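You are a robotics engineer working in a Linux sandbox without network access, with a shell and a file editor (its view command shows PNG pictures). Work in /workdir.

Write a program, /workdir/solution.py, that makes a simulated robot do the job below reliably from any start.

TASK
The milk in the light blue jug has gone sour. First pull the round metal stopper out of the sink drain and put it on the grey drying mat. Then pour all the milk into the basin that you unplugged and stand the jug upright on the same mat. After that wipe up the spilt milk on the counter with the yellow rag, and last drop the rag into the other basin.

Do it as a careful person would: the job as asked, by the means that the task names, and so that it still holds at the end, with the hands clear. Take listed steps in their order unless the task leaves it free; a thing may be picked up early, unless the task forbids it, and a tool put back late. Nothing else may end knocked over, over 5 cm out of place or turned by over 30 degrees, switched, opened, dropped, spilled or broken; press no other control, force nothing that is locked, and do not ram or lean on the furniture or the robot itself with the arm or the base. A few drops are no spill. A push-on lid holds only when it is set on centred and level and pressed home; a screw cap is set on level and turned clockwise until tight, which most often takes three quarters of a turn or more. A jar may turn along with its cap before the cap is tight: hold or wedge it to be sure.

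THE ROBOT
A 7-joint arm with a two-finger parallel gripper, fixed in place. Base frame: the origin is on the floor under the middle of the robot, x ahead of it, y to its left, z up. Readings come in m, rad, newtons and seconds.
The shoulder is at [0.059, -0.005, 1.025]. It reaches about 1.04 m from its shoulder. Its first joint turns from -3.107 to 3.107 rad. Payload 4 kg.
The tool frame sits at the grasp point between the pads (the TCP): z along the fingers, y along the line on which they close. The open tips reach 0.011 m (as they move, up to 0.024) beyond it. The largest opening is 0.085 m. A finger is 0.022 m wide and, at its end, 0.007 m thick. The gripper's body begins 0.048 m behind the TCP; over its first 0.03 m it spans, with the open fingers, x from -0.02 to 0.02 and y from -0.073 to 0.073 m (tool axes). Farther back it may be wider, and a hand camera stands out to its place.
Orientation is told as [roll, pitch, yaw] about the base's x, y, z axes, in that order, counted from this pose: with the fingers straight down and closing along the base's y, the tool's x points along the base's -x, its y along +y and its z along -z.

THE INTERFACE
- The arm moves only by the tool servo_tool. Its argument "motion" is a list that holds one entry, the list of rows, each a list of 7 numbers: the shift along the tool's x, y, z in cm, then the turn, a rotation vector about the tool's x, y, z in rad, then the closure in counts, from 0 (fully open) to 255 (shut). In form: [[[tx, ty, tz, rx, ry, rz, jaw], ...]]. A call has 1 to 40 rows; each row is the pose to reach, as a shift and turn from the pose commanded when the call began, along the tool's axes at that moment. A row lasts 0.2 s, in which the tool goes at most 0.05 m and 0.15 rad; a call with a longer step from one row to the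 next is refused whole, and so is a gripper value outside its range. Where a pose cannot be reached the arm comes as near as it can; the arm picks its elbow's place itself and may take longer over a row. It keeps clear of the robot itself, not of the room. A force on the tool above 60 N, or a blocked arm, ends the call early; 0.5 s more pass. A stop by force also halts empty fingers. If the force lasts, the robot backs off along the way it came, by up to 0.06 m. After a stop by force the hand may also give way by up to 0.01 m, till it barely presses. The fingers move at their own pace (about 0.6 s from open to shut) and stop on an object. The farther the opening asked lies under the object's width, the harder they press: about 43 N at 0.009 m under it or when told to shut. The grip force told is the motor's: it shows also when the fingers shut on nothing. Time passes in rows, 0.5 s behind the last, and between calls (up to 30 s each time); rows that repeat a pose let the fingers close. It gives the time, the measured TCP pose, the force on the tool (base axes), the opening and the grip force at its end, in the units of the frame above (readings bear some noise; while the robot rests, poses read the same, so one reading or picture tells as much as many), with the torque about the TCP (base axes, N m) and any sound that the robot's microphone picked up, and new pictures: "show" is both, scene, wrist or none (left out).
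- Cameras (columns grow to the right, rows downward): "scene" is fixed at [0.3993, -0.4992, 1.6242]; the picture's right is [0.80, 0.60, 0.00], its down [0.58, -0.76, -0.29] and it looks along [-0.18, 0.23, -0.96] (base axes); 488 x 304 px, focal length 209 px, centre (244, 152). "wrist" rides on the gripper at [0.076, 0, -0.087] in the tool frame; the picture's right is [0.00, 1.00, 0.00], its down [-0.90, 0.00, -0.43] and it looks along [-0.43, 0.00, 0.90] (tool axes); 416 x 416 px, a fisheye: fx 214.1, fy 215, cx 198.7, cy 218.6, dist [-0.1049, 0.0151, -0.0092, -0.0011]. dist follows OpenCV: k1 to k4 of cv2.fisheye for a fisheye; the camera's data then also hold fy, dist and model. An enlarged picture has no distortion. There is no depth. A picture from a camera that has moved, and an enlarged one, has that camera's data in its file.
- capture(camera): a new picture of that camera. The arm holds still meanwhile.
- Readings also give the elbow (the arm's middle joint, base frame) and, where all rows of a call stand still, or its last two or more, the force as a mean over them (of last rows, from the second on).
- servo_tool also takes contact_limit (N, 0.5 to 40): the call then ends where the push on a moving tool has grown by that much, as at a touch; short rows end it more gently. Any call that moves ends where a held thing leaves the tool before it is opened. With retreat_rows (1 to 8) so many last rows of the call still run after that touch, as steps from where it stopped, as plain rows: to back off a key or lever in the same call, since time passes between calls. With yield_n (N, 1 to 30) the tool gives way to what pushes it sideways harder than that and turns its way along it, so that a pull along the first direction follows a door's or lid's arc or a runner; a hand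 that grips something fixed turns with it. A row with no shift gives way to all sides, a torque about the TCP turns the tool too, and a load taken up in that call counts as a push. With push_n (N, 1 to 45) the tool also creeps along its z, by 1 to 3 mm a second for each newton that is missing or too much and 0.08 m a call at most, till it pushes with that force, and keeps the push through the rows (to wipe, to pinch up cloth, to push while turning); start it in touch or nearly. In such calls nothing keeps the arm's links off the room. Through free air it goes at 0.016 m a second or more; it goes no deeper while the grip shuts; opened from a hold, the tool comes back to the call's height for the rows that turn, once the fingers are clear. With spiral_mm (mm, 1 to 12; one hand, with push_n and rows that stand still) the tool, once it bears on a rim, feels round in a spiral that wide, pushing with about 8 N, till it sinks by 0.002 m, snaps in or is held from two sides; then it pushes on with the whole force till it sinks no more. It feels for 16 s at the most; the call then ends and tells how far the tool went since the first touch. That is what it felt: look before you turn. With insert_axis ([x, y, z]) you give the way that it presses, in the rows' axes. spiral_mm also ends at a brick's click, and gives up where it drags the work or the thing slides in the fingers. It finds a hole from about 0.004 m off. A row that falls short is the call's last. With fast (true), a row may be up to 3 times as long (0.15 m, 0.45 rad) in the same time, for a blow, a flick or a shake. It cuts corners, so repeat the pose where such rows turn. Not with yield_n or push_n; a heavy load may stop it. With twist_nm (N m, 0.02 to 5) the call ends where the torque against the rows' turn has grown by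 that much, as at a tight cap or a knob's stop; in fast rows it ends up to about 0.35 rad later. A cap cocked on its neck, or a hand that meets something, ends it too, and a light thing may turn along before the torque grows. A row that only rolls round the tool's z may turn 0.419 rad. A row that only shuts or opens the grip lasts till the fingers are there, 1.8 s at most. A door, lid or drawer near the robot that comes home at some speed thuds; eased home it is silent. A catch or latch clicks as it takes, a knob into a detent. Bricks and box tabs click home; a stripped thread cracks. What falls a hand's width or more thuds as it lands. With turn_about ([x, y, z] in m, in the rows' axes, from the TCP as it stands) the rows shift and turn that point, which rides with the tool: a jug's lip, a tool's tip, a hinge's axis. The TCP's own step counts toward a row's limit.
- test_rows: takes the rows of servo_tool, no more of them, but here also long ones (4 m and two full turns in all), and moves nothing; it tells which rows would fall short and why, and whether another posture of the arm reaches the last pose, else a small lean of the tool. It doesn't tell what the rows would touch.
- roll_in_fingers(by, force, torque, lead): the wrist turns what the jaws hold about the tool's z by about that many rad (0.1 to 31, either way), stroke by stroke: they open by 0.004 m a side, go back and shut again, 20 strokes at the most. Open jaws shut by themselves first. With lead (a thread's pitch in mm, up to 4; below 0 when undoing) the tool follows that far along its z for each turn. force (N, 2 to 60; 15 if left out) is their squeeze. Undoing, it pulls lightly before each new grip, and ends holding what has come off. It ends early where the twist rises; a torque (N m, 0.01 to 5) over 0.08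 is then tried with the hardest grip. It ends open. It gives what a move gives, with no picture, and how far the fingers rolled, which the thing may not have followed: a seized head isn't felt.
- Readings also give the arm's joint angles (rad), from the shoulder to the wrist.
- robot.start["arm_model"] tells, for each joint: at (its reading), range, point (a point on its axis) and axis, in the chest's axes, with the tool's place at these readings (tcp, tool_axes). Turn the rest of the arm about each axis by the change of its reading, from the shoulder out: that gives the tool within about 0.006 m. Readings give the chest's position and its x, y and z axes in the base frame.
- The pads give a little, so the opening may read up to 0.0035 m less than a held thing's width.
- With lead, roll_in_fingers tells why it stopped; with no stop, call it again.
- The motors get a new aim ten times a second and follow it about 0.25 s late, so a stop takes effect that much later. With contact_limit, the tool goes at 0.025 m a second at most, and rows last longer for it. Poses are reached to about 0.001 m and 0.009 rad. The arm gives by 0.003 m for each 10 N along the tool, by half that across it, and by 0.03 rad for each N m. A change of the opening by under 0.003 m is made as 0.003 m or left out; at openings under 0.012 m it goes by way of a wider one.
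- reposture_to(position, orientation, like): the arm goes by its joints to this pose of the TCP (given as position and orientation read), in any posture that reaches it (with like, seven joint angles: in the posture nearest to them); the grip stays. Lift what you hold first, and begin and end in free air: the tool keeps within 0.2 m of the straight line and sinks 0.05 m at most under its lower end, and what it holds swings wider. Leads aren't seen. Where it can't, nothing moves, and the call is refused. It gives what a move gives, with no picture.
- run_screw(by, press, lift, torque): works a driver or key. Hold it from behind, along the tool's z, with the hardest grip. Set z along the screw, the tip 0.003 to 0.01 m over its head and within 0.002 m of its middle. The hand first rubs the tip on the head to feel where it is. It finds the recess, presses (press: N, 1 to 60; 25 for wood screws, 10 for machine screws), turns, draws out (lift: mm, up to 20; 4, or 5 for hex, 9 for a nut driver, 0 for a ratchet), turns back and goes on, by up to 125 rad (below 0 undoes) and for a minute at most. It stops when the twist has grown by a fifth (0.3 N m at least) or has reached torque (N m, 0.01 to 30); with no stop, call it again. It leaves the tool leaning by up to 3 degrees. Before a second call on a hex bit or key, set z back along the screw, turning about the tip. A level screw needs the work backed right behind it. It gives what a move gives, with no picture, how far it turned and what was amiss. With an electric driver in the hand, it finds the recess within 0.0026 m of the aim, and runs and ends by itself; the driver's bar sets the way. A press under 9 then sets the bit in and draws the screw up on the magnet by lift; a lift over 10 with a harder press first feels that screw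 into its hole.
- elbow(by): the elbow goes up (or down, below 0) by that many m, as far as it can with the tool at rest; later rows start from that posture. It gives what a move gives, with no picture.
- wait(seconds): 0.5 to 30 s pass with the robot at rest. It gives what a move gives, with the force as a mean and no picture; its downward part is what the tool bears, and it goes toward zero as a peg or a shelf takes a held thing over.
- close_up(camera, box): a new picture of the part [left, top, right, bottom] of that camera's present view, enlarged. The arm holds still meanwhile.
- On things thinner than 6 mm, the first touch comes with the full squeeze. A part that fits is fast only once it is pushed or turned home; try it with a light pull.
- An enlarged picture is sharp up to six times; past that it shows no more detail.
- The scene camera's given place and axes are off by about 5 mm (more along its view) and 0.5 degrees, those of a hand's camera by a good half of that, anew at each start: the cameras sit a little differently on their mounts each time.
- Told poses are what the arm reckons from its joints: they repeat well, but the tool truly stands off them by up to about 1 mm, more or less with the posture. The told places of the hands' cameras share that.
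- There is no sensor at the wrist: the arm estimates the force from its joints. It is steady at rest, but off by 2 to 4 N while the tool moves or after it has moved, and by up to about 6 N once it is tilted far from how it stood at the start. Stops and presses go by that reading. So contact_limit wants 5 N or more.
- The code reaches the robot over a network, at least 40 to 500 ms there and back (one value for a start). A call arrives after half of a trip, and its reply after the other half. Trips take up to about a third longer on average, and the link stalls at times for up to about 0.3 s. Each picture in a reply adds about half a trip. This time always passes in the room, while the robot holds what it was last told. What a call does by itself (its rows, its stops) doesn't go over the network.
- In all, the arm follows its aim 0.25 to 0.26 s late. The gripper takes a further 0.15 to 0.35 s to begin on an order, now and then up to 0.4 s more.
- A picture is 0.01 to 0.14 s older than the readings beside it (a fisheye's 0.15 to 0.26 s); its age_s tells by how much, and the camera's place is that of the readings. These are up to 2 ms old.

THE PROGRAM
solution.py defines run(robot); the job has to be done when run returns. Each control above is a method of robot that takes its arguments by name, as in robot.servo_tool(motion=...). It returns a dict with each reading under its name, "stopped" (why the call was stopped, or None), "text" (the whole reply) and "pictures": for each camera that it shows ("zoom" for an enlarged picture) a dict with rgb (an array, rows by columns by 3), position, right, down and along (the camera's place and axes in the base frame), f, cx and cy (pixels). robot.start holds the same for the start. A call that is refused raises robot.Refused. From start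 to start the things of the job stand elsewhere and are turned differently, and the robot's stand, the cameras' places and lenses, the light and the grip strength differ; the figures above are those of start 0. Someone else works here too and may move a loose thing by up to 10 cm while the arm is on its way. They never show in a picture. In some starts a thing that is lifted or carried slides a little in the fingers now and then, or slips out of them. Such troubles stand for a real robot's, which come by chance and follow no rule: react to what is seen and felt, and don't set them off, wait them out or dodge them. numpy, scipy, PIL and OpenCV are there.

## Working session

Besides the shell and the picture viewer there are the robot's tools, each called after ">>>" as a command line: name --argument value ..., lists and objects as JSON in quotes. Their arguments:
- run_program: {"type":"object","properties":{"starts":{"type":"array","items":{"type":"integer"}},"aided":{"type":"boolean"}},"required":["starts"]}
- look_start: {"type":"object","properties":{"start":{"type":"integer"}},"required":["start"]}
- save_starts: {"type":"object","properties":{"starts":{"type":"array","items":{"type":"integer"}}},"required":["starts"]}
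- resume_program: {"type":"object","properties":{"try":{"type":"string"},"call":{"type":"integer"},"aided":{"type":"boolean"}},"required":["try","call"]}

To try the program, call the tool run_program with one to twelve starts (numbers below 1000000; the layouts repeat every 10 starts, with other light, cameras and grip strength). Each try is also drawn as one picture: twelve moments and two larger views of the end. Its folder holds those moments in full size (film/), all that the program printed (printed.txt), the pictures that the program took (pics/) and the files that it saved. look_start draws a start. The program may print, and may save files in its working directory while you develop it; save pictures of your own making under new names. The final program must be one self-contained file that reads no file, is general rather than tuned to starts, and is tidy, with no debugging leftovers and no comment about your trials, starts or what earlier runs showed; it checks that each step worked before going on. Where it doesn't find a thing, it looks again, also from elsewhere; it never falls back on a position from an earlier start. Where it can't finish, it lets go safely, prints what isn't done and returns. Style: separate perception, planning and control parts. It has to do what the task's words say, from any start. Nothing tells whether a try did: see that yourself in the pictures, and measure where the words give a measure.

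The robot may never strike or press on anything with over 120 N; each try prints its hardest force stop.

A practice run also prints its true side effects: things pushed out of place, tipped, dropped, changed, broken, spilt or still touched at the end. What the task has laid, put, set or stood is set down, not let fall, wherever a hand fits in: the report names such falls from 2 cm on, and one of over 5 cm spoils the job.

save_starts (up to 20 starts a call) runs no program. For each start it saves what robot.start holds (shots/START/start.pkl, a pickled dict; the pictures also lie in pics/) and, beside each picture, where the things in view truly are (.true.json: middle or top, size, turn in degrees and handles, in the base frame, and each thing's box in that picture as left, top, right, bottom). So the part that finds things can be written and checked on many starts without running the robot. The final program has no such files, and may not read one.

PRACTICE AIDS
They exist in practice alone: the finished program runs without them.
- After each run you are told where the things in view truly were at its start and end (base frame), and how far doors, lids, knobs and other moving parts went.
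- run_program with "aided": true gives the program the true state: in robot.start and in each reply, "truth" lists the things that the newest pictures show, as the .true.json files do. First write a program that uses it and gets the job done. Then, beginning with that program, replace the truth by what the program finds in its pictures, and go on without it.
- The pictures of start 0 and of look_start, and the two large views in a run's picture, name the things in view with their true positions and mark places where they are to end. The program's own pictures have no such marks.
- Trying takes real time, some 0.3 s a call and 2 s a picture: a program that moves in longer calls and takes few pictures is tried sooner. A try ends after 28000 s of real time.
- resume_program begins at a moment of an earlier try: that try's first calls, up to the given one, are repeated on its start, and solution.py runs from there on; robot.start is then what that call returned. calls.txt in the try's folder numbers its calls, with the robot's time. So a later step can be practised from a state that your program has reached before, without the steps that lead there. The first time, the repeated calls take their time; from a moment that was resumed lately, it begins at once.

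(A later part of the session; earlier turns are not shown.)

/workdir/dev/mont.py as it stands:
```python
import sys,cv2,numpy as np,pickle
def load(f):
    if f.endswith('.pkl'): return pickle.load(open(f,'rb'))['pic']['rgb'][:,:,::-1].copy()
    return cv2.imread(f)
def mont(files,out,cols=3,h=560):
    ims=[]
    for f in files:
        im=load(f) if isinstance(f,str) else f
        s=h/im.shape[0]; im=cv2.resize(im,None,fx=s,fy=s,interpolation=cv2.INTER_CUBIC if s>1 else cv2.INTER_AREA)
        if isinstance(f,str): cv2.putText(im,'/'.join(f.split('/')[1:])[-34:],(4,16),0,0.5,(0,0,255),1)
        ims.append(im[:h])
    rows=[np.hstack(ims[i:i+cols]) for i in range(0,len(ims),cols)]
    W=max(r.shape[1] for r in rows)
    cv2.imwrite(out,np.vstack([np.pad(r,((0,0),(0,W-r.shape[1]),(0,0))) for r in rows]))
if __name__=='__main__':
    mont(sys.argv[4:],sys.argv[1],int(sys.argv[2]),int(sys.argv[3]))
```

```bash
cd /workdir; cat src/c_room.py src/d_things.py src/e_jug.py
```

```text
def stone_pattern(view, grid):
    rgb, seen = view.top_down(grid)
    log = np.log(brightness(rgb))
    return blur(log, 0.8) - blur(log, 0.01 / grid.cell), seen


def between(a, b, z, cell):
    """A grid at a height under the middle of two views."""
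    return Grid(at_height((a.pose.p + b.pose.p) / 2, z), 0.3, cell)


def rough_counter_height(views):
    """The height at which the stone's pattern lines up between neighbouring views."""
    def agreement(z):
        total = 0.0
        for a, b in zip(views, views[1:]):
            grid = between(a, b, z, 0.005)
            (first, seen_a), (second, seen_b) = stone_pattern(a, grid), stone_pattern(b, grid)
            match = blur(first * second, 5) / np.sqrt(blur(first ** 2, 5) * blur(second ** 2, 5) + 2e-6)
            total += np.sum(np.maximum(match - 0.5, 0)[seen_a & seen_b])
        return total

    top = min(view.pose.p[2] for view in views)
    return float(max(np.arange(top - 0.54, top - 0.24, 0.006), key=agreement))


def stone_matches(a, b, z, half=12, search=9):
    """Pairs of rays, in the axes of two cameras, that meet the same bit of the stone."""
    grid = between(a, b, z, 0.002)
    (first, seen_a), (second, seen_b) = stone_pattern(a, grid), stone_pattern(b, grid)
    size = half + search
    usable = ndimage.minimum_filter(seen_a, 2 * half + 1) & ndimage.minimum_filter(seen_b, 2 * size + 1)
    pairs = []
    for i, j in itertools.product(range(size, len(first) - size, 2 * half - 6), repeat=2):
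        patch = first[i - half:i + half + 1, j - half:j + half + 1]
        if not usable[i, j] or patch.std() < 0.05:
            continue
        match = cv2.matchTemplate(second[i - size:i + size + 1, j - size:j + size + 1], patch, cv2.TM_CCOEFF_NORMED)
        u, v = np.unravel_index(np.argmax(match), match.shape)
        rival = np.max(match[np.hypot(*(np.indices(match.shape) - [[[u]], [[v]]])) > 4])
        if match[u, v] > max(0.6, rival + 0.2) and 0 < min(u, v) and max(u, v) < 2 * search:
            peak = [0.5 * (m[0] - m[2]) / (m[0] - 2 * m[1] + m[2] - 1e-9)
                    for m in (match[u - 1:u + 2, v], match[u, v - 1:v + 2])]
            shift = grid.cell * np.array([u - search + peak[0], v - search + peak[1], 0])
            point = grid.points[i, j]
            pairs.append(((point - a.pose.p) @ a.pose.R, (point + shift - b.pose.p) @ b.pose.R))
    return pairs


def calibrate(views, counter):
    """How the camera really sits on its mount, and the counter's height, from matches on the stone."""
    matches = [(a, b, np.array(stone_matches(a, b, counter))) for a, b in itertools.combinations(views, 2)
               if apart(a.pose.p, b.pose.p) < 0.35]
    matches = [match for match in matches if len(match[2]) >= 4]
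    spread = np.array([0.004] * 3 + [0.005] * 3 + [0.03])

    def misfit(x):
        def landing(view, rays):
            pose = view.pose @ Pose(x[:3], turn(x[3:6]))
            rays = rays @ pose.R.T
            return pose.p[:2] + rays[:, :2] * (counter + x[6] - pose.p[2]) / rays[:, 2:]

        gaps = [(landing(a, rays[:, 0]) - landing(b, rays[:, 1])).ravel() for a, b, rays in matches]
        return np.concatenate(gaps + [0.001 * x / spread])

    x = 0 * spread
    for scale in (0.004, 0.0008):
        x = optimize.least_squares(misfit, x, loss='cauchy', f_scale=scale, x_scale=spread).x
    return Pose(x[:3], turn(x[3:6])), counter + x[6]


Drain = namedtuple('Drain', 'point shine white')


def dark_spots(view):
    """Round dark spots in plain bright surroundings: (ray, angular width, shine, surrounding colour)."""
    grey = blur(brightness(view.raw), 0.8)
    ground = cv2.morphologyEx(grey, cv2.MORPH_CLOSE, disc(24))
    dark = ndimage.binary_fill_holes(morph(grey < 0.55 * ground, cv2.MORPH_CLOSE, 1))
    spots = []
    for blob in blobs(morph(dark, cv2.MORPH_OPEN, 4), 100):
        if blob.sum() > 2000 or view.usable[blob].min() < 1:
            continue
        ring = border(blob, 6, 11) & (view.usable > 0)
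        pixels = pixels_of(blob)
        short, long = 4 * np.sqrt(np.linalg.eigvalsh(np.cov(pixels.T)))
        if ring.sum() < 100 or short < 0.5 * long or blob.sum() < 0.9 * math.pi * short * long / 4:
            continue
        colour = np.median(view.raw[ring], 0) + 1
        level = np.median(grey[ring])
        if np.percentile(grey[ring], 20) > 0.6 * level and colour.min() > 0.5 * colour.max() and level > 50:
            rays = view.rays(pixels)
            ray = rays.mean(0) / np.linalg.norm(rays.mean(0))
            width = 4 * math.sqrt(np.linalg.eigvalsh(np.cov(rays.T))[-1])
            spots.append((ray, width, np.percentile(grey[blob], 60) / level, colour / colour[1]))
    return spots


def find_drains(views, counter):
    """Drains, as dark spots of the right size that several views place below the counter."""
    spots = [(view.pose.p, *spot) for view in views for spot in dark_spots(view)]

    def shows(spot, point):
        origin, ray, width = spot[:3]
        miss = np.linalg.norm(np.cross(point - origin, ray))
        return miss < 0.02 and 0.065 < width * np.linalg.norm(point - origin) < 0.135

    groups = []
    for a, b in itertools.combinations(spots, 2):
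        if np.linalg.norm(a[0] - b[0]) > 0.08:
            point, _ = meeting_point([a[0], b[0]], [a[1], b[1]])
            if 0.09 < counter - point[2] < 0.28 and shows(a, point) and shows(b, point):
                groups.append([spot for spot in spots if shows(spot, point)])
    drains = []
    for group in sorted(groups, key=len, reverse=True):
        origins, rays, _, shines, colours = zip(*group)
        point, _ = meeting_point(origins, rays)
        if all(apart(point, drain.point) > 0.2 for drain in drains):
            drains.append(Drain(point, np.median(shines), np.median(colours, 0)))
    return drains[:2]


def find_circle(view, guess, radius, search):
    """Centre of the best level circle of this radius near a point, and how complete its edge is."""
    grid = Grid(guess, search + radius + 0.008, 0.001 if search < 0.1 else 0.002)
    rgb, seen = view.top_down(grid)
    log = blur(np.log(brightness(rgb) + 10), 1.0)
    slope = np.gradient(log, axis=0) + 1j * np.gradient(log, axis=1)
    direction = morph(seen, cv2.MORPH_ERODE, 3) * slope ** 2 / (np.abs(slope) ** 2 + 0.02 ** 2)
    steps = np.arange(-round(radius / grid.cell) - 3, round(radius / grid.cell) + 4)
    offset = steps[:, None] + 1j * steps[None, :]
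    ring = np.exp(-(np.abs(offset) - radius / grid.cell) ** 2 / 1.5)
    kernel = ring / ring.sum() * np.exp(2j * np.angle(offset))
    score = sum(cv2.filter2D(np.float32(part(direction)), -1, np.float32(part(kernel)),
                             borderType=cv2.BORDER_CONSTANT) for part in (np.real, np.imag))
    score[np.linalg.norm(grid.points - guess, axis=-1) > search] = -1
    best = np.unravel_index(np.argmax(score), score.shape)
    return grid.points[best], float(score[best])


def find_round_thing(view, guess, radius, search, depth):
    """Like find_circle, but the height is also found, within depth of the guess, from the circle's size."""
    def along_sight(point, z):
        return view.on_plane(view.project(point), z)

    heights = guess[2] + np.arange(-depth, depth + 1e-6, 0.004)
    point, _ = max((find_circle(view, along_sight(guess, z), radius, search) for z in heights),
                   key=lambda found: found[1])
    heights = point[2] + np.arange(-0.004, 0.0045, 0.001)
    return max((find_circle(view, along_sight(point, z), radius, 0.003) for z in heights),
               key=lambda found: found[1])


def surface_votes(views, grid, test):
    """For each cell, how many views show it and how many of these pass a test on (rgb, seen, stone)."""
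    shown, passed = np.zeros((2, *grid.points.shape[:2]), int)
    for view in views:
        rgb, seen = view.top_down(grid)
        sight = grid.points - view.pose.p
        seen &= np.hypot(sight[..., 0], sight[..., 1]) < -1.4 * sight[..., 2]
        red, blue = tint(rgb, 0.006 / grid.cell)
        stone = seen & (grain(rgb, 0.008 / grid.cell) > 0.03) & (blue < red - 0.2)
        if stone.sum() > 100:
            shown += seen
            passed += test(rgb, seen, stone) & seen
    return shown, passed


def find_mat(views, grid):
    """The cells of a grid where bare mat shows: a smooth, dull, purplish grey area in the stone."""
    def is_mat(rgb, seen, stone):
        red, blue = tint(rgb, 0.005 / grid.cell)
        light = blur(brightness(rgb), 0.005 / grid.cell) / np.median(brightness(rgb)[stone])
        smooth = grain(rgb, 0.008 / grid.cell) < 0.03
        return smooth & (red + blue > 0.07) & (red - blue < 0.42) & (red > -0.03) & (0.55 < light) & (light < 2.6)

    shown, passed = surface_votes(views, grid, is_mat)
    mask = (passed >= min(2, len(views))) & (passed >= 0.4 * shown)
    mask = morph(morph(mask, cv2.MORPH_CLOSE, 0.008 / grid.cell), cv2.MORPH_OPEN, 0.025 / grid.cell)
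    found = blobs(mask, 0.02 / grid.cell ** 2)
    return morph(found[0], cv2.MORPH_DILATE, 0.008 / grid.cell) if found else None


def find_spills(views, grid, least=3e-4):
    """Points of each white patch that lies on the stone in the views that show it, the largest first."""
    def is_milk(rgb, seen, stone):
        red, blue = tint(rgb, 0.002 / grid.cell)
        level = np.median(brightness(rgb)[stone])
        white = (blur(brightness(rgb), 0.002 / grid.cell) > 1.7 * level) & (red - blue < 0.22) & (blue - red < 0.4)
        milk = np.zeros_like(seen)
        for blob in blobs(morph(white & seen, cv2.MORPH_OPEN, 0.004 / grid.cell), least / grid.cell ** 2):
            around = border(blob, 0.015 / grid.cell, 0.04 / grid.cell) & seen
            if blob.sum() * grid.cell ** 2 < 0.04 and around.any() and stone[around].mean() > 0.45:
                milk |= blob
        return milk

    shown, passed = surface_votes(views, grid, is_milk)
    mask = (passed >= np.clip(shown, 1, 2)) & (passed >= 0.55 * shown) & (shown >= min(2, len(views)))
    return [grid.points[blob] for blob in blobs(mask, least / grid.cell ** 2)]


def yellow_patches(view):
    """Masks of strongly yellow patches; wood and tiles are redder or paler."""
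    red, blue = tint(view.rgb)
    yellow = (blue < -0.55) & (red < -0.3 * blue) & (red > -0.05) & (brightness(view.rgb) > 45) & (view.usable > 0)
    patches = blobs(morph(morph(yellow, cv2.MORPH_CLOSE, 1), cv2.MORPH_OPEN, 2), 120)
    return [patch for patch in patches if np.median(blue[patch]) < -0.68]


def find_rag(views, counter):
    """Points on top of the rag, from yellow patches that agree between views on a level near the counter."""
    masks = []
    for view in views:
        masks.append(sum(yellow_patches(view), np.zeros(view.shape, np.float32)))
    best, best_score = None, 0
    middle = np.mean([view.pose.p for view in views], 0)
    for z in counter + np.arange(-0.19, 0.05, 0.01):
        grid = Grid(at_height(middle, z), 0.9, 0.008)
        shown = sum(view.sample(view.usable, grid.points) for view in views)
        yellow = sum(view.sample(mask, grid.points) for view, mask in zip(views, masks))
        for blob in blobs((yellow > 1.5) & (yellow > 0.55 * shown), 0.002 / grid.cell ** 2)[:1]:
            halo = morph(blob, cv2.MORPH_DILATE, 6)
            score = np.sum(yellow[blob] ** 2) / np.sum((yellow * shown)[halo])
            if score > best_score:
                best, best_score = grid.points[blob], score
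    return best


def jug_mesh():
    """Corner points (faces x 4 x 3) of the jug's wall, spout, mouth and handle in the jug frame."""
    def faces(net):
        return np.stack([net[:-1, :-1], net[:-1, 1:], net[1:, 1:], net[1:, :-1]], 2).reshape(-1, 4, 3)

    angles = np.linspace(-math.pi, math.pi, 61)
    heights, radii = np.array(JUG_WALL).T[..., None]
    spout = np.clip(1 - (math.pi - np.abs(angles)) / radians(38), 0, 1) ** 1.4
    radii = radii + (-JUG_LIP[0] - radii[-1]) * spout * np.clip((heights - 0.07) / (JUG_HEIGHT - 0.07), 0, 1) ** 2
    wall = np.dstack([radii * np.cos(angles), radii * np.sin(angles), heights + 0 * angles])
    wall = np.concatenate([wall, wall[-1:] * UP])
    path = np.array([(x, 0.0, z) for x, z in HANDLE_PATH])
    outward = np.cross(np.gradient(path, axis=0), [0, 1, 0])
    outward /= np.linalg.norm(outward, axis=1, keepdims=True)
    around = np.linspace(0, 2 * math.pi, 11)[:, None]
    tube = path[:, None] + HANDLE_WIDTH / 2 * (outward[:, None] * np.cos(around) + np.sin(around) * [0, 1, 0])
    return np.concatenate([faces(wall), faces(tube)])


JUG_MESH = jug_mesh()
JugFit = namedtuple('JugFit', 'pose quality')


def blueness(view):
    rgb = blur(view.rgb, 1.0)
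    return (rgb[..., 2] - rgb[..., 0]) / (rgb[..., 2] + rgb[..., 0] + 40)


def jug_candidates(views, centre, half, counter, count=3):
    """Places on the counter over which the views show a light blue ring of the jug's size."""
    grid = Grid(at_height(centre, counter + JUG_HEIGHT), half, 0.004)
    steps = np.arange(-18, 19) * grid.cell
    distance = np.hypot(*np.meshgrid(steps, steps))
    rim, outside = np.float32(abs(distance - 0.04) < 0.004), np.float32(abs(distance - 0.06) < 0.008)
    total, weight = np.zeros((2, *grid.points.shape[:2]))
    for view in views:
        blue = blueness(view)
        light_blue = view.sample(np.clip(blue - 0.03, 0, 0.2) * (blue < 0.33) * view.usable, grid.points)
        seen = view.sample(view.usable, grid.points)
        share, around = (cv2.filter2D(seen, -1, k / k.sum()) for k in (rim, outside))
        total += cv2.filter2D(light_blue, -1, rim / rim.sum())
        total -= cv2.filter2D(light_blue, -1, outside / outside.sum()) * share / np.maximum(around, 0.3)
        weight += share
    score = total / (weight + 0.5)
    places = []
    while len(places) < count and score.max() > 0.008:
        best = grid.points[np.unravel_index(np.argmax(score), score.shape)]
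        places.append(at_height(best, counter))
        score[np.linalg.norm(grid.points - best, axis=-1) < 0.06] = 0
    return places


def jug_outline(view, pose):
    """The jug's visible outline at a pose: pixels, outward normals and the jug points behind them."""
    corners = view.project(pose.apply(JUG_MESH))
    mask = np.zeros((2 * view.shape[0], 2 * view.shape[1]), np.uint8)
    for face in np.round((2 * corners + 0.5) * 8).astype(np.int32):
        cv2.fillConvexPoly(mask, face, 1, cv2.LINE_8, 3)
    soft = blur(cv2.resize(np.float32(mask), view.shape[::-1], interpolation=cv2.INTER_AREA), 1.2)
    edge = (soft > 0.5) & ~morph(soft > 0.5, cv2.MORPH_ERODE, 1) & morph(view.usable, cv2.MORPH_ERODE, 2)
    edge[:3] = edge[-3:] = edge[:, :3] = edge[:, -3:] = False
    slope = np.dstack(np.gradient(soft)[::-1])[edge]
    steepness = np.maximum(np.linalg.norm(slope, axis=1, keepdims=True), 0.05)
    normals = -slope / steepness
    pixels = pixels_of(edge) + normals * ((soft[edge][:, None] - 0.5) / steepness - 0.25)
    nearest = spatial.cKDTree(corners.reshape(-1, 2)).query(pixels)[1]
    return pixels, normals, JUG_MESH.reshape(-1, 3)[nearest]


def blue_edges(blue, pixels, normals, reach, width):
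    """Along each normal: the offset of the strongest step from blue to not blue, and its height."""
    offsets = np.arange(-reach - 3 * width, reach + 3 * width + 0.01, 0.5)
    line = np.float32(pixels[:, None] + normals[:, None] * offsets[:, None])
    profile = cv2.remap(blue, line[..., 0], line[..., 1], cv2.INTER_LINEAR, borderMode=cv2.BORDER_REPLICATE)
    step = -5 * width * ndimage.gaussian_filter1d(profile, 2 * width, axis=1, order=1)
    inside = ndimage.shift(ndimage.gaussian_filter1d(profile, width, axis=1), (0, 3 * width), order=0, mode='nearest')
    step *= np.clip((inside + 0.08) / 0.12, 0, 1)
    best = np.argmax(step * np.exp(-0.5 * (offsets / reach) ** 2) * (np.abs(offsets) <= reach), axis=1)
    return offsets[best], step[np.arange(len(best)), best]


def refine_jug(view, pose, reaches, may_tilt=False):
    """Fit the jug's outline to the blue edges, searching within each reach in turn."""
    blue = blueness(view)
    middle = UP * JUG_HEIGHT * 0.7

    def changed(start, x):
        rotation = turn(np.r_[x[4:], x[3]] if may_tilt else UP * x[3]) @ start.R
        return Pose(start.apply(middle) + x[:3] - rotation @ middle, rotation)

    quality = 0.0
    for reach in reaches:
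        scale = view.focal[0] / np.linalg.norm(pose.apply(middle) - view.pose.p)
        pixels, normals, points = jug_outline(view, pose)
        if len(pixels) < 0.12 * scale:
            return JugFit(pose, 0.0)
        offsets, steps = blue_edges(blue, pixels, normals, max(2.0, reach * scale), max(1.0, 0.0006 * scale))
        weights = np.clip(steps / 0.12, 0, 1) * (steps > 0.03)
        before = view.project(pose.apply(points))
        spread = np.array([0.01, 0.01, 0.004, 0.2, 0.1, 0.1][:6 if may_tilt else 4])

        def misfit(x):
            moved = view.project(changed(pose, x).apply(points)) - before
            return (np.sum(moved * normals, 1) - offsets) / scale

        x = optimize.least_squares(lambda x: np.r_[weights * misfit(x), 0.001 * x / spread], 0 * spread,
                                   loss='cauchy', f_scale=0.15 * reach + 0.0002, x_scale=spread, max_nfev=15).x
        quality = float(np.mean((np.abs(misfit(x)) < 0.0012) & (steps > 0.04)))
        pose = changed(pose, x)
    return JugFit(pose, quality)


def fit_standing_jug(view, place):
    """The pose of a jug that stands near a place, with its handle in any direction."""
    blue = blur(blueness(view), 1.0)
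    rim = refine_jug(view, upright(place, bearing(view.pose.p - place)), (0.012, 0.006)).pose
    marks = np.array([(x, 0, 0.098) for x in (0.056, 0.061, 0.066, 0.071)] + [(0.073, 0, 0.08), (0.073, 0, 0.06)]
                     + [(x, 0, JUG_HEIGHT) for x in (-0.049, -0.051, -0.053)] * 2)
    yaws = np.radians(np.arange(0, 360, 3))
    points = np.array([upright(rim.p, yaw).apply(marks) for yaw in yaws])
    seen = view.sample(view.usable, points)
    score = np.sum(view.sample(np.clip(blue, -0.1, 0.1), points) * seen, 1)
    score = ndimage.gaussian_filter1d(score, 1, mode='wrap') - ndimage.gaussian_filter1d(score, 7, mode='wrap')
    peaks = np.flatnonzero(score == ndimage.maximum_filter1d(score, 15, mode='wrap'))
    fits = [refine_jug(view, upright(rim.p, yaws[i]), (0.006, 0.004, 0.003))
            for i in sorted(peaks, key=lambda i: -score[i])[:3]]
    return max(fits, key=lambda fit: fit.quality)
```

```bash
cd /workdir; cat dev/lib0.py; cat dev/e9.py
```

```text
import math, json, pickle
import numpy as np, cv2
from scipy.spatial.transform import Rotation as Rot
R0=np.diag([-1.,1.,-1.])
def rpy2R(o): return Rot.from_euler('xyz',o).as_matrix()@R0
def R2rpy(R): return Rot.from_matrix(R@R0.T).as_euler('xyz')
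def Rz(a): return Rot.from_rotvec([0,0,a]).as_matrix()
def unit(v): v=np.asarray(v,float); return v/np.linalg.norm(v)
def frame(z,x):
    z=unit(z); x=np.asarray(x,float); x=unit(x-z*(x@z)); return np.c_[x,np.cross(z,x),z]
class Arm:
    def __init__(s,robot):
        s.r=robot; s.jaw=0; s.take(robot.start); s.n=0
    def take(s,d):
        s.last=d
        if 'position' in d:
            s.p=np.array(d['position']); s.R=rpy2R(d['orientation']); s.q=np.array(d['joint angles'])
        return d
    def rows(s,poses,step=0.04,turn=0.13):
        out=[]; p,R=s.p,s.R
        for (p1,R1) in poses:
            p1=np.asarray(p1,float)
            rv=Rot.from_matrix(R.T@R1).as_rotvec()
            n=max(1,int(math.ceil(max(np.linalg.norm(p1-p)/step,np.linalg.norm(rv)/turn))))
            for i in range(1,n+1):
                out.append((p+(p1-p)*i/n,R@Rot.from_rotvec(rv*i/n).as_matrix()))
            p,R=p1,R1
        return out
    def rel(s,rows):
        return [[*(100*s.R.T@(p-s.p)),*Rot.from_matrix(s.R.T@R).as_rotvec(),s.jaw] for p,R in rows]
    def path(s,poses,step=0.04,turn=0.13,**kw):
        rows=s.rows(poses,step,turn)
        while rows:
            part,rows=rows[:40],rows[40:]
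            m=[[float(x) for x in r] for r in s.rel(part)]
            d=s.take(s.r.servo_tool(motion=[m],**kw))
            if d['stopped']: print('STOP',d['stopped'][:50]); break
        return d
    def go(s,p,R=None,**kw):
        d=s.path([(p,s.R if R is None else R)],**kw)
        e=np.linalg.norm(s.p-p)
        if e>0.005: print('short',round(e,4))
        return d
    def grip(s,jaw):
        s.jaw=jaw
        return s.take(s.r.servo_tool(motion=[[[0,0,0,0,0,0,jaw]]]))
    def shot(s,cam,name=None):
        d=s.r.capture(camera=cam); p=d['pictures'][cam]
        if name: pickle.dump(dict(pic=p,p=s.p,R=s.R,q=s.q,truth=d.get('truth')),open(name+'.pkl','wb'))
        return p
    def zoom(s,cam,box,name=None):
        d=s.r.close_up(camera=cam,box=[int(b) for b in box]); p=d['pictures']['zoom']
        if name: pickle.dump(dict(pic=p,p=s.p,R=s.R,q=s.q,truth=d.get('truth')),open(name+'.pkl','wb'))
        return p
def project(pic,P):
    P=np.atleast_2d(P)-pic['position']
    x,y,z=P@pic['right'],P@pic['down'],P@pic['along']
    if pic.get('model')=='fisheye':
        r=np.hypot(x,y)+1e-12; th=np.arctan2(r,z); k=pic['dist']
        td=th*(1+k[0]*th**2+k[1]*th**4+k[2]*th**6+k[3]*th**8)
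        return np.c_[pic['cx']+pic['f']*td*x/r,pic['cy']+pic['fy']*td*y/r]
    return np.c_[pic['cx']+pic['f']*x/z,pic['cy']+pic.get('fy',pic['f'])*y/z]
def box_at(pic,P,h):
    u,v=project(pic,P)[0]; H,W=pic['rgb'].shape[:2]
    u=min(max(u,h),W-h); v=min(max(v,h),H-h)
    return [u-h,v-h,u+h,v+h]
def truth(d,name):
    t=d['truth']
    if isinstance(t,dict): t=t.get('things',t)
    for x in t:
        if x['name']==name: return x
def skew(a): return np.array([[0,-a[2],a[1]],[a[2],0,-a[0]],[-a[1],a[0],0]])
class Kin:
    def __init__(s,start):
        m=start['arm_model']; o=np.array(start['chest position']); C=np.array(start['chest axes']).T
        s.at=np.array(m['at']); s.lim=np.array(m['range'])
        s.pt=np.array(m['point'])@C.T+o; s.ax=np.array([unit(C@a) for a in m['axis']])
        s.tcp=C@m['tcp']+o; s.T=C@np.array(m['tool_axes']).T
        s.K=[skew(a) for a in s.ax]; s.K2=[k@k for k in s.K]
    def fk(s,q):
        R=np.eye(3); t=np.zeros(3); pts=[]; axs=[]
        for i in range(7):
            pts.append(R@s.pt[i]+t); axs.append(R@s.ax[i])
            d=q[i]-s.at[i]; Ri=np.eye(3)+math.sin(d)*s.K[i]+(1-math.cos(d))*s.K2[i]
            t=t+R@(s.pt[i]-Ri@s.pt[i]); R=R@Ri
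        return R@s.tcp+t,R@s.T,np.array(pts),np.array(axs)
    def ik(s,p,R,q0,it=60,rest=None):
        q=np.array(q0,float)
        for i in range(it):
            p1,R1,pts,axs=s.fk(q)
            e=np.r_[p-p1,0.3*Rot.from_matrix(R@R1.T).as_rotvec()]
            J=np.r_[np.cross(axs,p1-pts).T,0.3*axs.T]
            Ji=J.T@np.linalg.inv(J@J.T+1e-4*np.eye(6))
            dq=Ji@e
            if i<it-15:
                mid=s.lim.mean(1); half=(s.lim[:,1]-s.lim[:,0])/2; u=(q-mid)/half
                g=-0.3*u**7; g[2]-=0.1*q[2]
                dq+=(np.eye(7)-Ji@J)@g
            dq*=min(1,0.3/(abs(dq).max()+1e-9))
            q=np.clip(q+dq,s.lim[:,0]+0.02,s.lim[:,1]-0.02)
        return q,np.linalg.norm(e)
def tool(az,beta,roll=0.):
    z=np.array([math.cos(az)*math.cos(beta),math.sin(az)*math.cos(beta),-math.sin(beta)])
    x=np.array([math.cos(az)*math.sin(beta),math.sin(az)*math.sin(beta),math.cos(beta)])
    return frame(z,x)@Rz(roll)
def spin_to(a,R,p=None):
    'camera-outward by rolling j7 towards 0'
    d=-a.q[6]
    return d
SH=np.array([0.06,0.,0.])
NEUT=tool(0,math.pi/2)
def cyl(p,R):
    az=math.atan2(p[1],p[0]-SH[0])
    return np.r_[az,math.hypot(p[1],p[0]-SH[0]),p[2],Rot.from_matrix(Rz(-az)@R@NEUT.T).as_rotvec()]
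def uncyl(c):
    return SH+[c[1]*math.cos(c[0]),c[1]*math.sin(c[0]),c[2]],Rz(c[0])@Rot.from_rotvec(c[3:]).as_matrix()@NEUT
def swing(a,p,R,step=0.04,turn=0.13,**kw):
    c0,c1=cyl(a.p,a.R),cyl(np.asarray(p,float),R)
    n=int(max(abs(c1[0]-c0[0])*max(c0[1],c1[1])/step*1.1+abs(c1[1]-c0[1])/step+abs(c1[2]-c0[2])/step,(np.linalg.norm(c1[3:]-c0[3:])+abs(c1[0]-c0[0]))/turn*1.1))+1
    d=a.path([uncyl(c0+(c1-c0)*i/n) for i in range(1,n+1)],step=step,turn=turn,**kw)
    if np.linalg.norm(a.p-p)>0.006: print('short',np.linalg.norm(a.p-p).round(4),a.q.round(2))
    return d
def azim(p): return math.atan2(p[1],p[0]-SH[0])
def hor(a): return np.array([math.cos(a),math.sin(a),0.])
UP=np.array([0,0,1.])
def info(a,tag):
    d=a.last
    extra=[l for l in d['text'].split('\n') if not any(l.startswith(k) for k in ('clock','position','orientation','force','wrist_torque','width','grasp_force','joint','elbow','chest'))]
    print(tag,'t',d['clock'],'p',d['position'],'F',d['force'],'T',d['wrist_torque'],'w',d['width'],'g',d['grasp_force'],'q',np.round(a.q,2).tolist(),extra or '')
def home(a):
    j7=a.q[6]
    a.path([(a.p,a.R@Rz(j7*k/4)) for k in range(1,5)],turn=0.38)

import builtins
_log=open('log.txt','w')
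def print(*a,**k): builtins.print(*a,file=_log,flush=True)
def rays(pic,uv):
    uv=np.atleast_2d(uv).astype(float)
    x=(uv[:,0]-pic['cx'])/pic['f']; y=(uv[:,1]-pic['cy'])/pic.get('fy',pic['f'])
    if pic.get('model')=='fisheye':
        td=np.hypot(x,y)+1e-12; k=pic['dist']; T=np.linspace(0,1.45,400)
        th=np.interp(td,T*(1+k[0]*T**2+k[1]*T**4+k[2]*T**6+k[3]*T**8),T)
        x,y,z=np.sin(th)*x/td,np.sin(th)*y/td,np.cos(th)
    else: z=np.ones_like(x)
    d=np.outer(x,pic['right'])+np.outer(y,pic['down'])+np.outer(z,pic['along'])
    return d/np.linalg.norm(d,axis=1,keepdims=True)
def onplane(pic,uv,z):
    d=rays(pic,uv); return pic['position']+d*((z-pic['position'][2])/d[:,2])[:,None]
def ortho(pic,c,half,z,res=0.001):
    g=np.arange(-half,half,res); X,Y=np.meshgrid(c[0]+g,c[1]-g)
    uv=project(pic,np.c_[X.ravel(),Y.ravel(),np.full(X.size,z)]).astype(np.float32).reshape(*X.shape,2)-0.5
    return cv2.remap(pic['rgb'],uv[...,0],uv[...,1],cv2.INTER_LINEAR),X,Y
def ready(a,K,az):
    p=SH+hor(az)*0.36+UP*1.15; R=tool(az,1.3)
    q,e=K.ik(p,R,[az,0.4,0,1.4,0,1.0,0])
    a.take(a.r.reposture_to(position=[float(x) for x in p],orientation=[float(x) for x in R2rpy(R)],like=[float(x) for x in q]))
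D=math.radians
def wrap(a): return (a+math.pi)%(2*math.pi)-math.pi
def ang(v): return math.atan2(v[1],v[0])
def margin(K,poses):
    q=np.array([azim(poses[0][0]),0.5,0,1.4,0,1.0,0]); m=9
    for p,R in poses:
        q,e=K.ik(p,R,q,it=30)
        if e>0.002: return -1
        m=min(m,np.minimum(q-K.lim[:,0],K.lim[:,1]-q).min(),q[3]-0.25,abs(q[5])-0.15)
    return m
def tr(robot,name,tag=''):
    for cam in ('wrist','scene'):
        t=truth(robot.capture(camera=cam),name)
        if t: 
            print('   T',tag,name,t['centre'],'yaw',t.get('yaw'),'tilt',t.get('tilt'),t.get('foot_top_z')); return t
    print('   T',tag,name,'not seen')
def jugpose(J):
    hy=D(J['yaw']); ax=np.array(J['centre'])-0.011*hor(hy); ax[2]=0.915; return ax,hy
def look(a,P,name,h=70):
    w=a.shot('wrist',name); a.zoom('wrist',box_at(w,P,h),name+'z')
    return pickle.load(open(name+'.pkl','rb'))
def run(robot):
    a=Arm(robot); s=robot.start; K=Kin(s)
    ready(a,K,azim(a.p)); seen={}
    azs=[-60,-20,20,60,90]
    if azim(a.p)>0: azs=azs[::-1]
    for az in azs:
        swing(a,SH+hor(D(az))*0.42+UP*1.2,tool(D(az),D(52))); a.shot('wrist',f'sv{az}')
        for t in pickle.load(open(f'sv{az}.pkl','rb'))['truth']: seen[t['name']]=t
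    st=np.array(seen['sink stopper']['centre']); mat=seen['drying mat']; ky=D(seen['washing-up sink']['yaw']); KR=Rz(ky)
    corner=np.array(mat['centre'])+KR@[-0.235,-0.225,0]
    # stopper
    R=tool(azim(st),D(68)); top=st*[1,1,0]
    swing(a,top+UP*1.02,R); look(a,st,'st0',35)
    a.go(top+UP*0.85); look(a,st,'st1',60); a.jaw=110
    a.go(top+UP*0.81); look(a,st,'st2',80)
    a.go(top+UP*0.765-0.012*R[:,2]*[1,1,0],step=0.01,contact_limit=8); a.grip(255); info(a,'grip')
    a.go(a.p+UP*0.03,step=0.01); a.go(a.p*[1,1,0]+UP*1.02); info(a,'up'); tr(robot,'sink stopper')
    spot=corner+KR@[0.07,0.07,0]
    swing(a,spot*[1,1,0]+UP*1.02,tool(azim(spot),D(68))); info(a,'over'); tr(robot,'sink stopper')
    a.go(spot+UP*0.06); a.go(spot+UP*0.025,step=0.004,contact_limit=6); info(a,'set')
    a.grip(110); a.go(a.p+UP*0.12); look(a,spot,'st3'); tr(robot,'sink stopper')
    # jug
    ax,hy=jugpose(seen['milk jug'])
    for n in range(5):
        az=azim(ax); swing(a,a.p*[1,1,0]+UP*max(a.p[2],1.12),a.R)
        swing(a,ax-hor(az)*0.07+UP*0.21,tool(az,D(58))); d=look(a,ax+UP*0.08,f'jl{n}',80)
        ax,hy=jugpose(truth(d,'milk jug')); az=azim(ax); print('jug',ax.round(3),round(math.degrees(hy)))
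        err=wrap(az-D(155)-hy)
        if abs(err)<D(25): break
        free=ang(-hor(az)-hor(ky)); best=None
        for f in (1,0.66,0.5,0.33):
            for dw in [k*x for k in (1,-1) for x in (40,60,80,100,120,135)]:
                wa=hy+D(dw); turn=err*f
                off=max(abs(wrap(wa+turn*u-free)) for u in (0,0.5,1))
                if off>D(78): continue
                for lean in (0,15,30,45):
                    P=[(ax+0.041*hor(wa+turn*u)+UP*0.106,tool(wa+turn*u-D(90),D(90-lean))) for u in (0,0.5,1)]
                    m=margin(K,[(P[0][0]+UP*0.04,P[0][1])]+P)
                    if m>0.05:
                        c=lean/45+off/2-min(m,0.3)*3
                        if best is None or c<best[0]: best=(c,wa,turn,lean,m)
                        break
            if best: break
        print('turn',np.degrees([err,best[1]-ky,best[2]]).round(),best[3:]); c,wa,turn,lean,m=best
        P=[(ax+0.041*hor(wa+turn*u)+UP*0.106,tool(wa+turn*u-D(90),D(90-lean))) for u in np.linspace(0,1,int(abs(turn)/0.08)+2)]
        a.jaw=150; swing(a,P[0][0]+UP*0.06,P[0][1]); d=look(a,ax+UP*0.1,f'jp{n}',110)
        ax2,hy2=jugpose(truth(d,'milk jug'))
        if np.linalg.norm(ax2-ax)>0.004: print('MOVED',ax2-ax); ax=ax2; continue
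        a.go(P[0][0],step=0.01,contact_limit=8); a.grip(255); info(a,'pinch')
        a.path(P[1:]); info(a,'turned'); a.grip(150); a.go(a.p+UP*0.07,step=0.02)
    for n in range(3):
        R=tool(hy+D(105),D(45)); g=ax+0.073*hor(hy)+UP*0.064; a.jaw=175; pre=g-0.07*R[:,2]
        swing(a,pre+UP*0.06,R); a.go(pre); d=look(a,ax+UP*0.06,f'jg{n}',120); info(a,'pre')
        ax2,hy2=jugpose(truth(d,'milk jug'))
        if np.linalg.norm(ax2-ax)<0.004: break
        print('MOVED',ax2-ax); ax,hy=ax2,hy2; a.go(pre+UP*0.08)
    a.go(g,step=0.01,contact_limit=8); a.grip(255); info(a,'loop'); a.shot('wrist','jh0')
    a.go(g+UP*0.055,step=0.008); info(a,'lift'); a.shot('wrist','jh1'); tr(robot,'milk jug')
    Gp=Rz(-hy)@(g-ax); GR=Rz(-hy)@R; lip=np.array([-0.058,0,0.118])
    def pose(lp,hyaw,tilt):
        Rj=Rz(hyaw)@Rot.from_rotvec([0,-tilt,0]).as_matrix(); return lp+Rj@(Gp-lip),Rj@GR
    hp=azim(st)-D(25)-D(105); L=top+0.0*hor(hp)
    def pp(t): return pose(L+UP*np.interp(t,[0,15,55,120],[1.088,1.04,0.925,0.915]),hp,D(t))
    swing(a,*pp(0),step=0.025,turn=0.08); info(a,'basin'); tr(robot,'milk jug'); t0=0
    for t1 in (45,70,95,120):
        a.path([pp(t) for t in np.linspace(t0,t1,int((t1-t0)/(3 if t0==0 else 1.5))+1)[1:]]); t0=t1
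        info(a,'tilt%d'%t1); a.shot('wrist',f'jt{t1}')
    tr(robot,'milk jug'); a.zoom('scene',box_at(s['pictures']['scene'],L+UP*0.9,70),'jts')
    a.take(robot.wait(seconds=4)); a.shot('wrist','jt121')
    a.path([pp(t) for t in np.linspace(120,0,25)[1:]]); info(a,'back'); a.shot('wrist','jh2'); tr(robot,'milk jug')
    spot=corner+KR@[0.22,0.085,0.002]; hq=azim(spot)-D(30)-D(105)
    R=Rz(hq)@GR; p=spot+Rz(hq)@Gp
    swing(a,p+UP*0.055,R,step=0.03); a.go(p+UP*0.015); a.go(p-UP*0.012,step=0.004,contact_limit=6); info(a,'set'); tr(robot,'milk jug')
    a.go(a.p+UP*0.001); a.grip(175); a.go(a.p-0.07*a.R[:,2],step=0.015); a.go(a.p+UP*0.09); info(a,'off')
    swing(a,spot-hor(azim(spot))*0.07+UP*0.21,tool(azim(spot),D(58))); look(a,spot+UP*0.06,'je',80); tr(robot,'milk jug')
    # rag
    sp=st+KR@[-0.525,0.5,0]; sp[2]=0.915; az=azim(sp)
    swing(a,sp-hor(az)*0.10+UP*0.2,tool(az,D(58))); look(a,sp,'sp0',80)
    rag=np.array(seen['yellow rag']['centre']); a.jaw=0
    swing(a,rag*[1,1,0]+UP*1.08,tool(ky,D(78))); d=look(a,rag,'rg0',80); print(truth(d,'yellow rag')['centre'])
    a.go(rag*[1,1,0]+UP*0.932,step=0.02,contact_limit=10); a.grip(255); info(a,'raggrip')
    a.go(a.p+UP*0.035,step=0.004); a.go(a.p+UP*0.1); info(a,'ragup'); a.shot('wrist','rg1')
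    R=tool(az,D(75)); swing(a,sp+UP*0.15,R); info(a,'ragover'); a.go(sp+UP*0.05); a.go(sp+UP*0.02,step=0.005,contact_limit=6); z=a.p[2]; info(a,'dab')
    a.take(robot.wait(seconds=2))
    for k in range(3):
        P=[sp+Rz(az)@[y,x,0] for i,x in enumerate(np.linspace(-0.06,0.06,7)*(-1)**k) for y in ((-0.03,0.03) if i%2 else (0.03,-0.03))]
        if k: swing(a,P[0]+UP*0.12,R); a.go(P[0]+UP*0.05); a.go(P[0]+UP*0.02,step=0.005,contact_limit=6); z=a.p[2]
        a.path([(p*[1,1,0]+UP*z,R) for p in P],step=0.02,push_n=5); info(a,'wiped')
        a.go(a.p+UP*0.12); swing(a,sp-hor(az)*0.18+UP*0.2,tool(az,D(58))); look(a,sp,f'sp{k+1}',70)
    o=np.array(seen['disposer sink']['centre'])*[1,1,0]+KR@[-0.07,-0.02,0]
    swing(a,o+UP*1.08,tool(azim(o),D(65))); info(a,'other'); a.go(o+UP*0.85); a.grip(0); a.go(o+UP*1.08); look(a,o+UP*0.76,'rg2'); tr(robot,'yellow rag')
```

```bash
cd /workdir; cat dev/pv.py dev/ds.py dev/t6.py dev/k1.py; cat dev/e10.py; cat log.txt | tail -20
```

```text
import sys,importlib,types,glob,time,pickle
sys.path.insert(0,'/workdir/dev')
from ds import *
from mont import mont
src=''.join(open(f).read() for f in sorted(glob.glob('/workdir/src/[a-z]_*.py')))
exec(compile(src,'sol','exec'),globals())
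np.set_printoptions(precision=3,suppress=True,linewidth=200)
def V(r,n,w=0.085,white=(1,1,1)):
    d=L(r,n); return View(d['pic'],Pose(d['p'],d['R']),w,white)
def SV(r): return [V(r,f'sv{a}') for a in (-60,-20,20,60,90)]
def bgr(x): return np.clip(x,0,255).astype(np.uint8)[:,:,::-1].copy()
def outline(im,mask,c=(0,0,255)):
    cs,_=cv2.findContours(mask.astype(np.uint8),cv2.RETR_LIST,cv2.CHAIN_APPROX_NONE); cv2.drawContours(im,cs,-1,c,1); return im
def jt(d):
    J=T(d,'milk jug')
    if J is None: return None
    y=radians(J['yaw']); p=np.array(J['centre'])-0.011*heading(y); p[2]=J['foot_top_z'][0]; return upright(p,y)
def white_of(r):
    s=seen(r); st=np.array(s['sink stopper']['centre']); v=V(r,'st0'); a=np.linspace(0,6.28,60)
    c=np.median(v.sample(v.raw,(st+0.08*np.c_[np.cos(a),np.sin(a),0*a])[None])[0],0); return c/c[1]
def draw_jug(v,pose,im=None):
    im=bgr(v.rgb*1.3) if im is None else im
    for u in jug_outline(v,pose)[0][::2]: im[int(round(u[1])),int(round(u[0]))]=(0,0,255)
    return im
import pickle,glob,numpy as np
RUNS=sorted(glob.glob('/workdir/runs/012_*')+glob.glob('/workdir/runs/011_*'),key=lambda r:r[-1])
def L(r,n): return pickle.load(open(f'{r}/{n}.pkl','rb'))
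def seen(r):
    s={}
    for f in glob.glob(r+'/sv*.pkl'):
        for t in pickle.load(open(f,'rb'))['truth']: s[t['name']]=t
    return s
def T(d,n):
    for t in d['truth']:
        if t['name']==n: return t
from pv import *
cal=pickle.load(open('cal.pkl','rb'))
for r in RUNS:
    p,R,z=cal[r]; w=white_of(r); s=seen(r); st=np.array(s['sink stopper']['centre']); line=''
    for n in ('st0z','st1z','st1'):
        v=V(r,n,0.085,w); v.pose=v.pose@Pose(p,R); t=time.time()
        c,q=find_round_thing(v,at_height(st,0.74)+[0.005,0.005,0],0.044,0.02,0.03 if n=='st0z' else 0.016); k,qk=find_circle(v,c+UP*0.02,0.0105,0.006)
        line+=f' {n} {np.round((c-at_height(st,0.74))*1000,1)} q{q:.2f} knob{qk:.2f};'
    d=L(r,'st3'); v=V(r,'st3',0.048,w); v.pose=v.pose@Pose(p,R); s2=np.array(T(d,'sink stopper')['centre']); c,q=find_circle(v,at_height(s2,0.928)+[0.02,0.01,0],0.039,0.05)
    line+=f' mat {np.round((c-s2)*1000,1)} q{q:.2f}'
    v=V(r,'rg0',0.085,w); v.pose=v.pose@Pose(p,R); c,q=find_circle(v,at_height(st,0.739),0.044,0.02); k,qk=find_circle(v,c+UP*0.02,0.0105,0.006); line+=f' open q{q:.2f} {qk:.2f}'
    print(r[-1],line)
    line=''
    for n in ('jl0','je'):
        d=L(r,n); v=V(r,n+'z',0.035,w); v.pose=v.pose@Pose(p,R); f=refine_jug(v,jt(d),(0.008,0.004)); a=np.linspace(0,6.28,40)
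        ring=lambda rad,z:v.sample(v.rgb,f.pose.apply(np.c_[rad*np.cos(a),rad*np.sin(a),z+0*a])[None])[0]
        bot=np.concatenate([ring(x,0.02) for x in (0.006,0.012,0.018,0.024)]); wall=ring(0.0405,0.112)
        line+=f' {n} {np.median(brightness(bot))/np.median(brightness(wall)):.2f} {np.median(bot,0)}'
    print('     ',line)
import sys; sys.path.insert(0,'dev')
from lib0 import *; from ds import *
import builtins; print=builtins.print
D=math.radians
K=Kin(pickle.load(open('shots/0/start.pkl','rb')))
def ik(p,R,q0=None,j3=0.):
    w=p-0.31*R[:,2]
    q=np.array([-azim(w)*np.sign(-K.ax[0][2]),0.5,j3,1.6,0,0.9,0]) if q0 is None else q0.copy()
    idx=[0,1,3,4,5,6]
    for i in range(60):
        p1,R1,pts,axs=K.fk(q)
        e=np.r_[p-p1,0.3*Rot.from_matrix(R@R1.T).as_rotvec()]
        if np.linalg.norm(e)<2e-4: break
        J=np.r_[np.cross(axs,p1-pts).T,0.3*axs.T][:,idx]
        dq=J.T@np.linalg.solve(J@J.T+1e-5*np.eye(6),e); dq*=min(1,0.3/abs(dq).max())
        q[idx]+=dq
    return q,np.linalg.norm(e),pts
if __name__=='__main__':
  np.set_printoptions(precision=2,suppress=True,linewidth=200)
  q,e,pts=ik(np.array([0.5,0,1.0]),tool(0,D(70))); print(q,pts)
  for beta,h0,h1,tm in ((30,-165,-130,115),(30,-165,-150,115),(35,-165,-140,115),(30,-170,-115,115)):
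    print('beta',beta,h0,h1)
    GR=tool(D(93),D(beta)); Gp=np.array([0.073,0,0.064])-0.005*GR[:,2]; lip=np.array([-0.058,0,0.118])
    for r in RUNS:
        s=seen(r); st=np.array(s['sink stopper']['centre']); ky=D(s['washing-up sink']['yaw']); q=None; Q=[];W=[]
        for t in np.linspace(0,tm,24):
            hp=azim(st)+D(np.interp(t,[0,20,70],[h0,h0,h1])); Rj=Rz(hp)@Rot.from_rotvec([0,-D(t),0]).as_matrix()
            p=st*[1,1,0]+UP*np.interp(t,[0,15,55,120],[1.088,1.04,0.925,0.915])+Rj@(Gp-lip)
            q,e,pts=ik(p,Rj@GR,q); Q.append(q if e<1e-3 else q*np.nan); W.append(Rz(-ky)@(pts[5]-st*[1,1,0]))
        Q=np.array(Q); print(r[-2:],'r %.2f'%np.hypot(*(st-SH)[:2]),'min',Q.min(0)[[1,3,4,5,6]],'max',Q.max(0)[[1,3,4,5,6]],'wrist',W[-1])
D=math.radians
def tj(robot):
    for cam in ('wrist','scene'):
        t=truth(robot.capture(camera=cam),'milk jug')
        if t: return t
def jugpose(J):
    hy=D(J['yaw']); ax=np.array(J['centre'])-0.011*hor(hy); ax[2]=0.915; return ax,hy
def sj(t): return (t['centre'],t['yaw'],t['tilt'],t['foot_top_z'][0])
def run(robot):
    a=Arm(robot); a.take(robot.wait(seconds=0.5))
    for i,(off,beta,d,h) in enumerate(CFG):
        t=tj(robot); ax,hy=jugpose(t); print('CFG',off,beta,d,h,sj(t))
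        R=tool(hy+D(90+off),D(beta)); g=ax+0.073*hor(hy)+UP*h-d*R[:,2]; a.jaw=175; out=-0.004*R[:,1]*np.sign(-R[:,1]@hor(hy)); pre=g-0.06*R[:,2]+out
        if i==0: swing(a,pre+UP*0.06,R)
        a.go(pre,R); a.go(g+out,step=0.01,contact_limit=8); print(' in',sj(tj(robot)),a.last['force'])
        a.jaw=200; a.go(g,step=0.002); a.grip(255); print(' grip',sj(tj(robot)),a.last['width'],a.last['force']); a.shot('wrist',f'g{i}')
        a.go(g+UP*0.02,step=0.005); print(' lift',sj(tj(robot)),a.last['width'],a.last['wrist_torque'])
        p=a.p.copy(); a.path([(p+hor(hy+D(90))*0.015*k+UP*0.005,R) for k in (1,-1,1,-1,0)],step=0.015); a.take(robot.wait(seconds=3)); print(' shake',sj(tj(robot)),a.last['width']); a.shot('wrist',f'h{i}')
        a.go(g,step=0.004,contact_limit=8); a.grip(175); a.go(a.p+out); a.go(a.p-0.06*R[:,2],step=0.015)
CFG=[(5,45,0.008,0.064),(0,35,0.008,0.064),(0,45,0.010,0.064),(-5,30,0.010,0.062),(8,45,0.005,0.07),(10,35,0.005,0.064),(12,45,0.0,0.064)]
```

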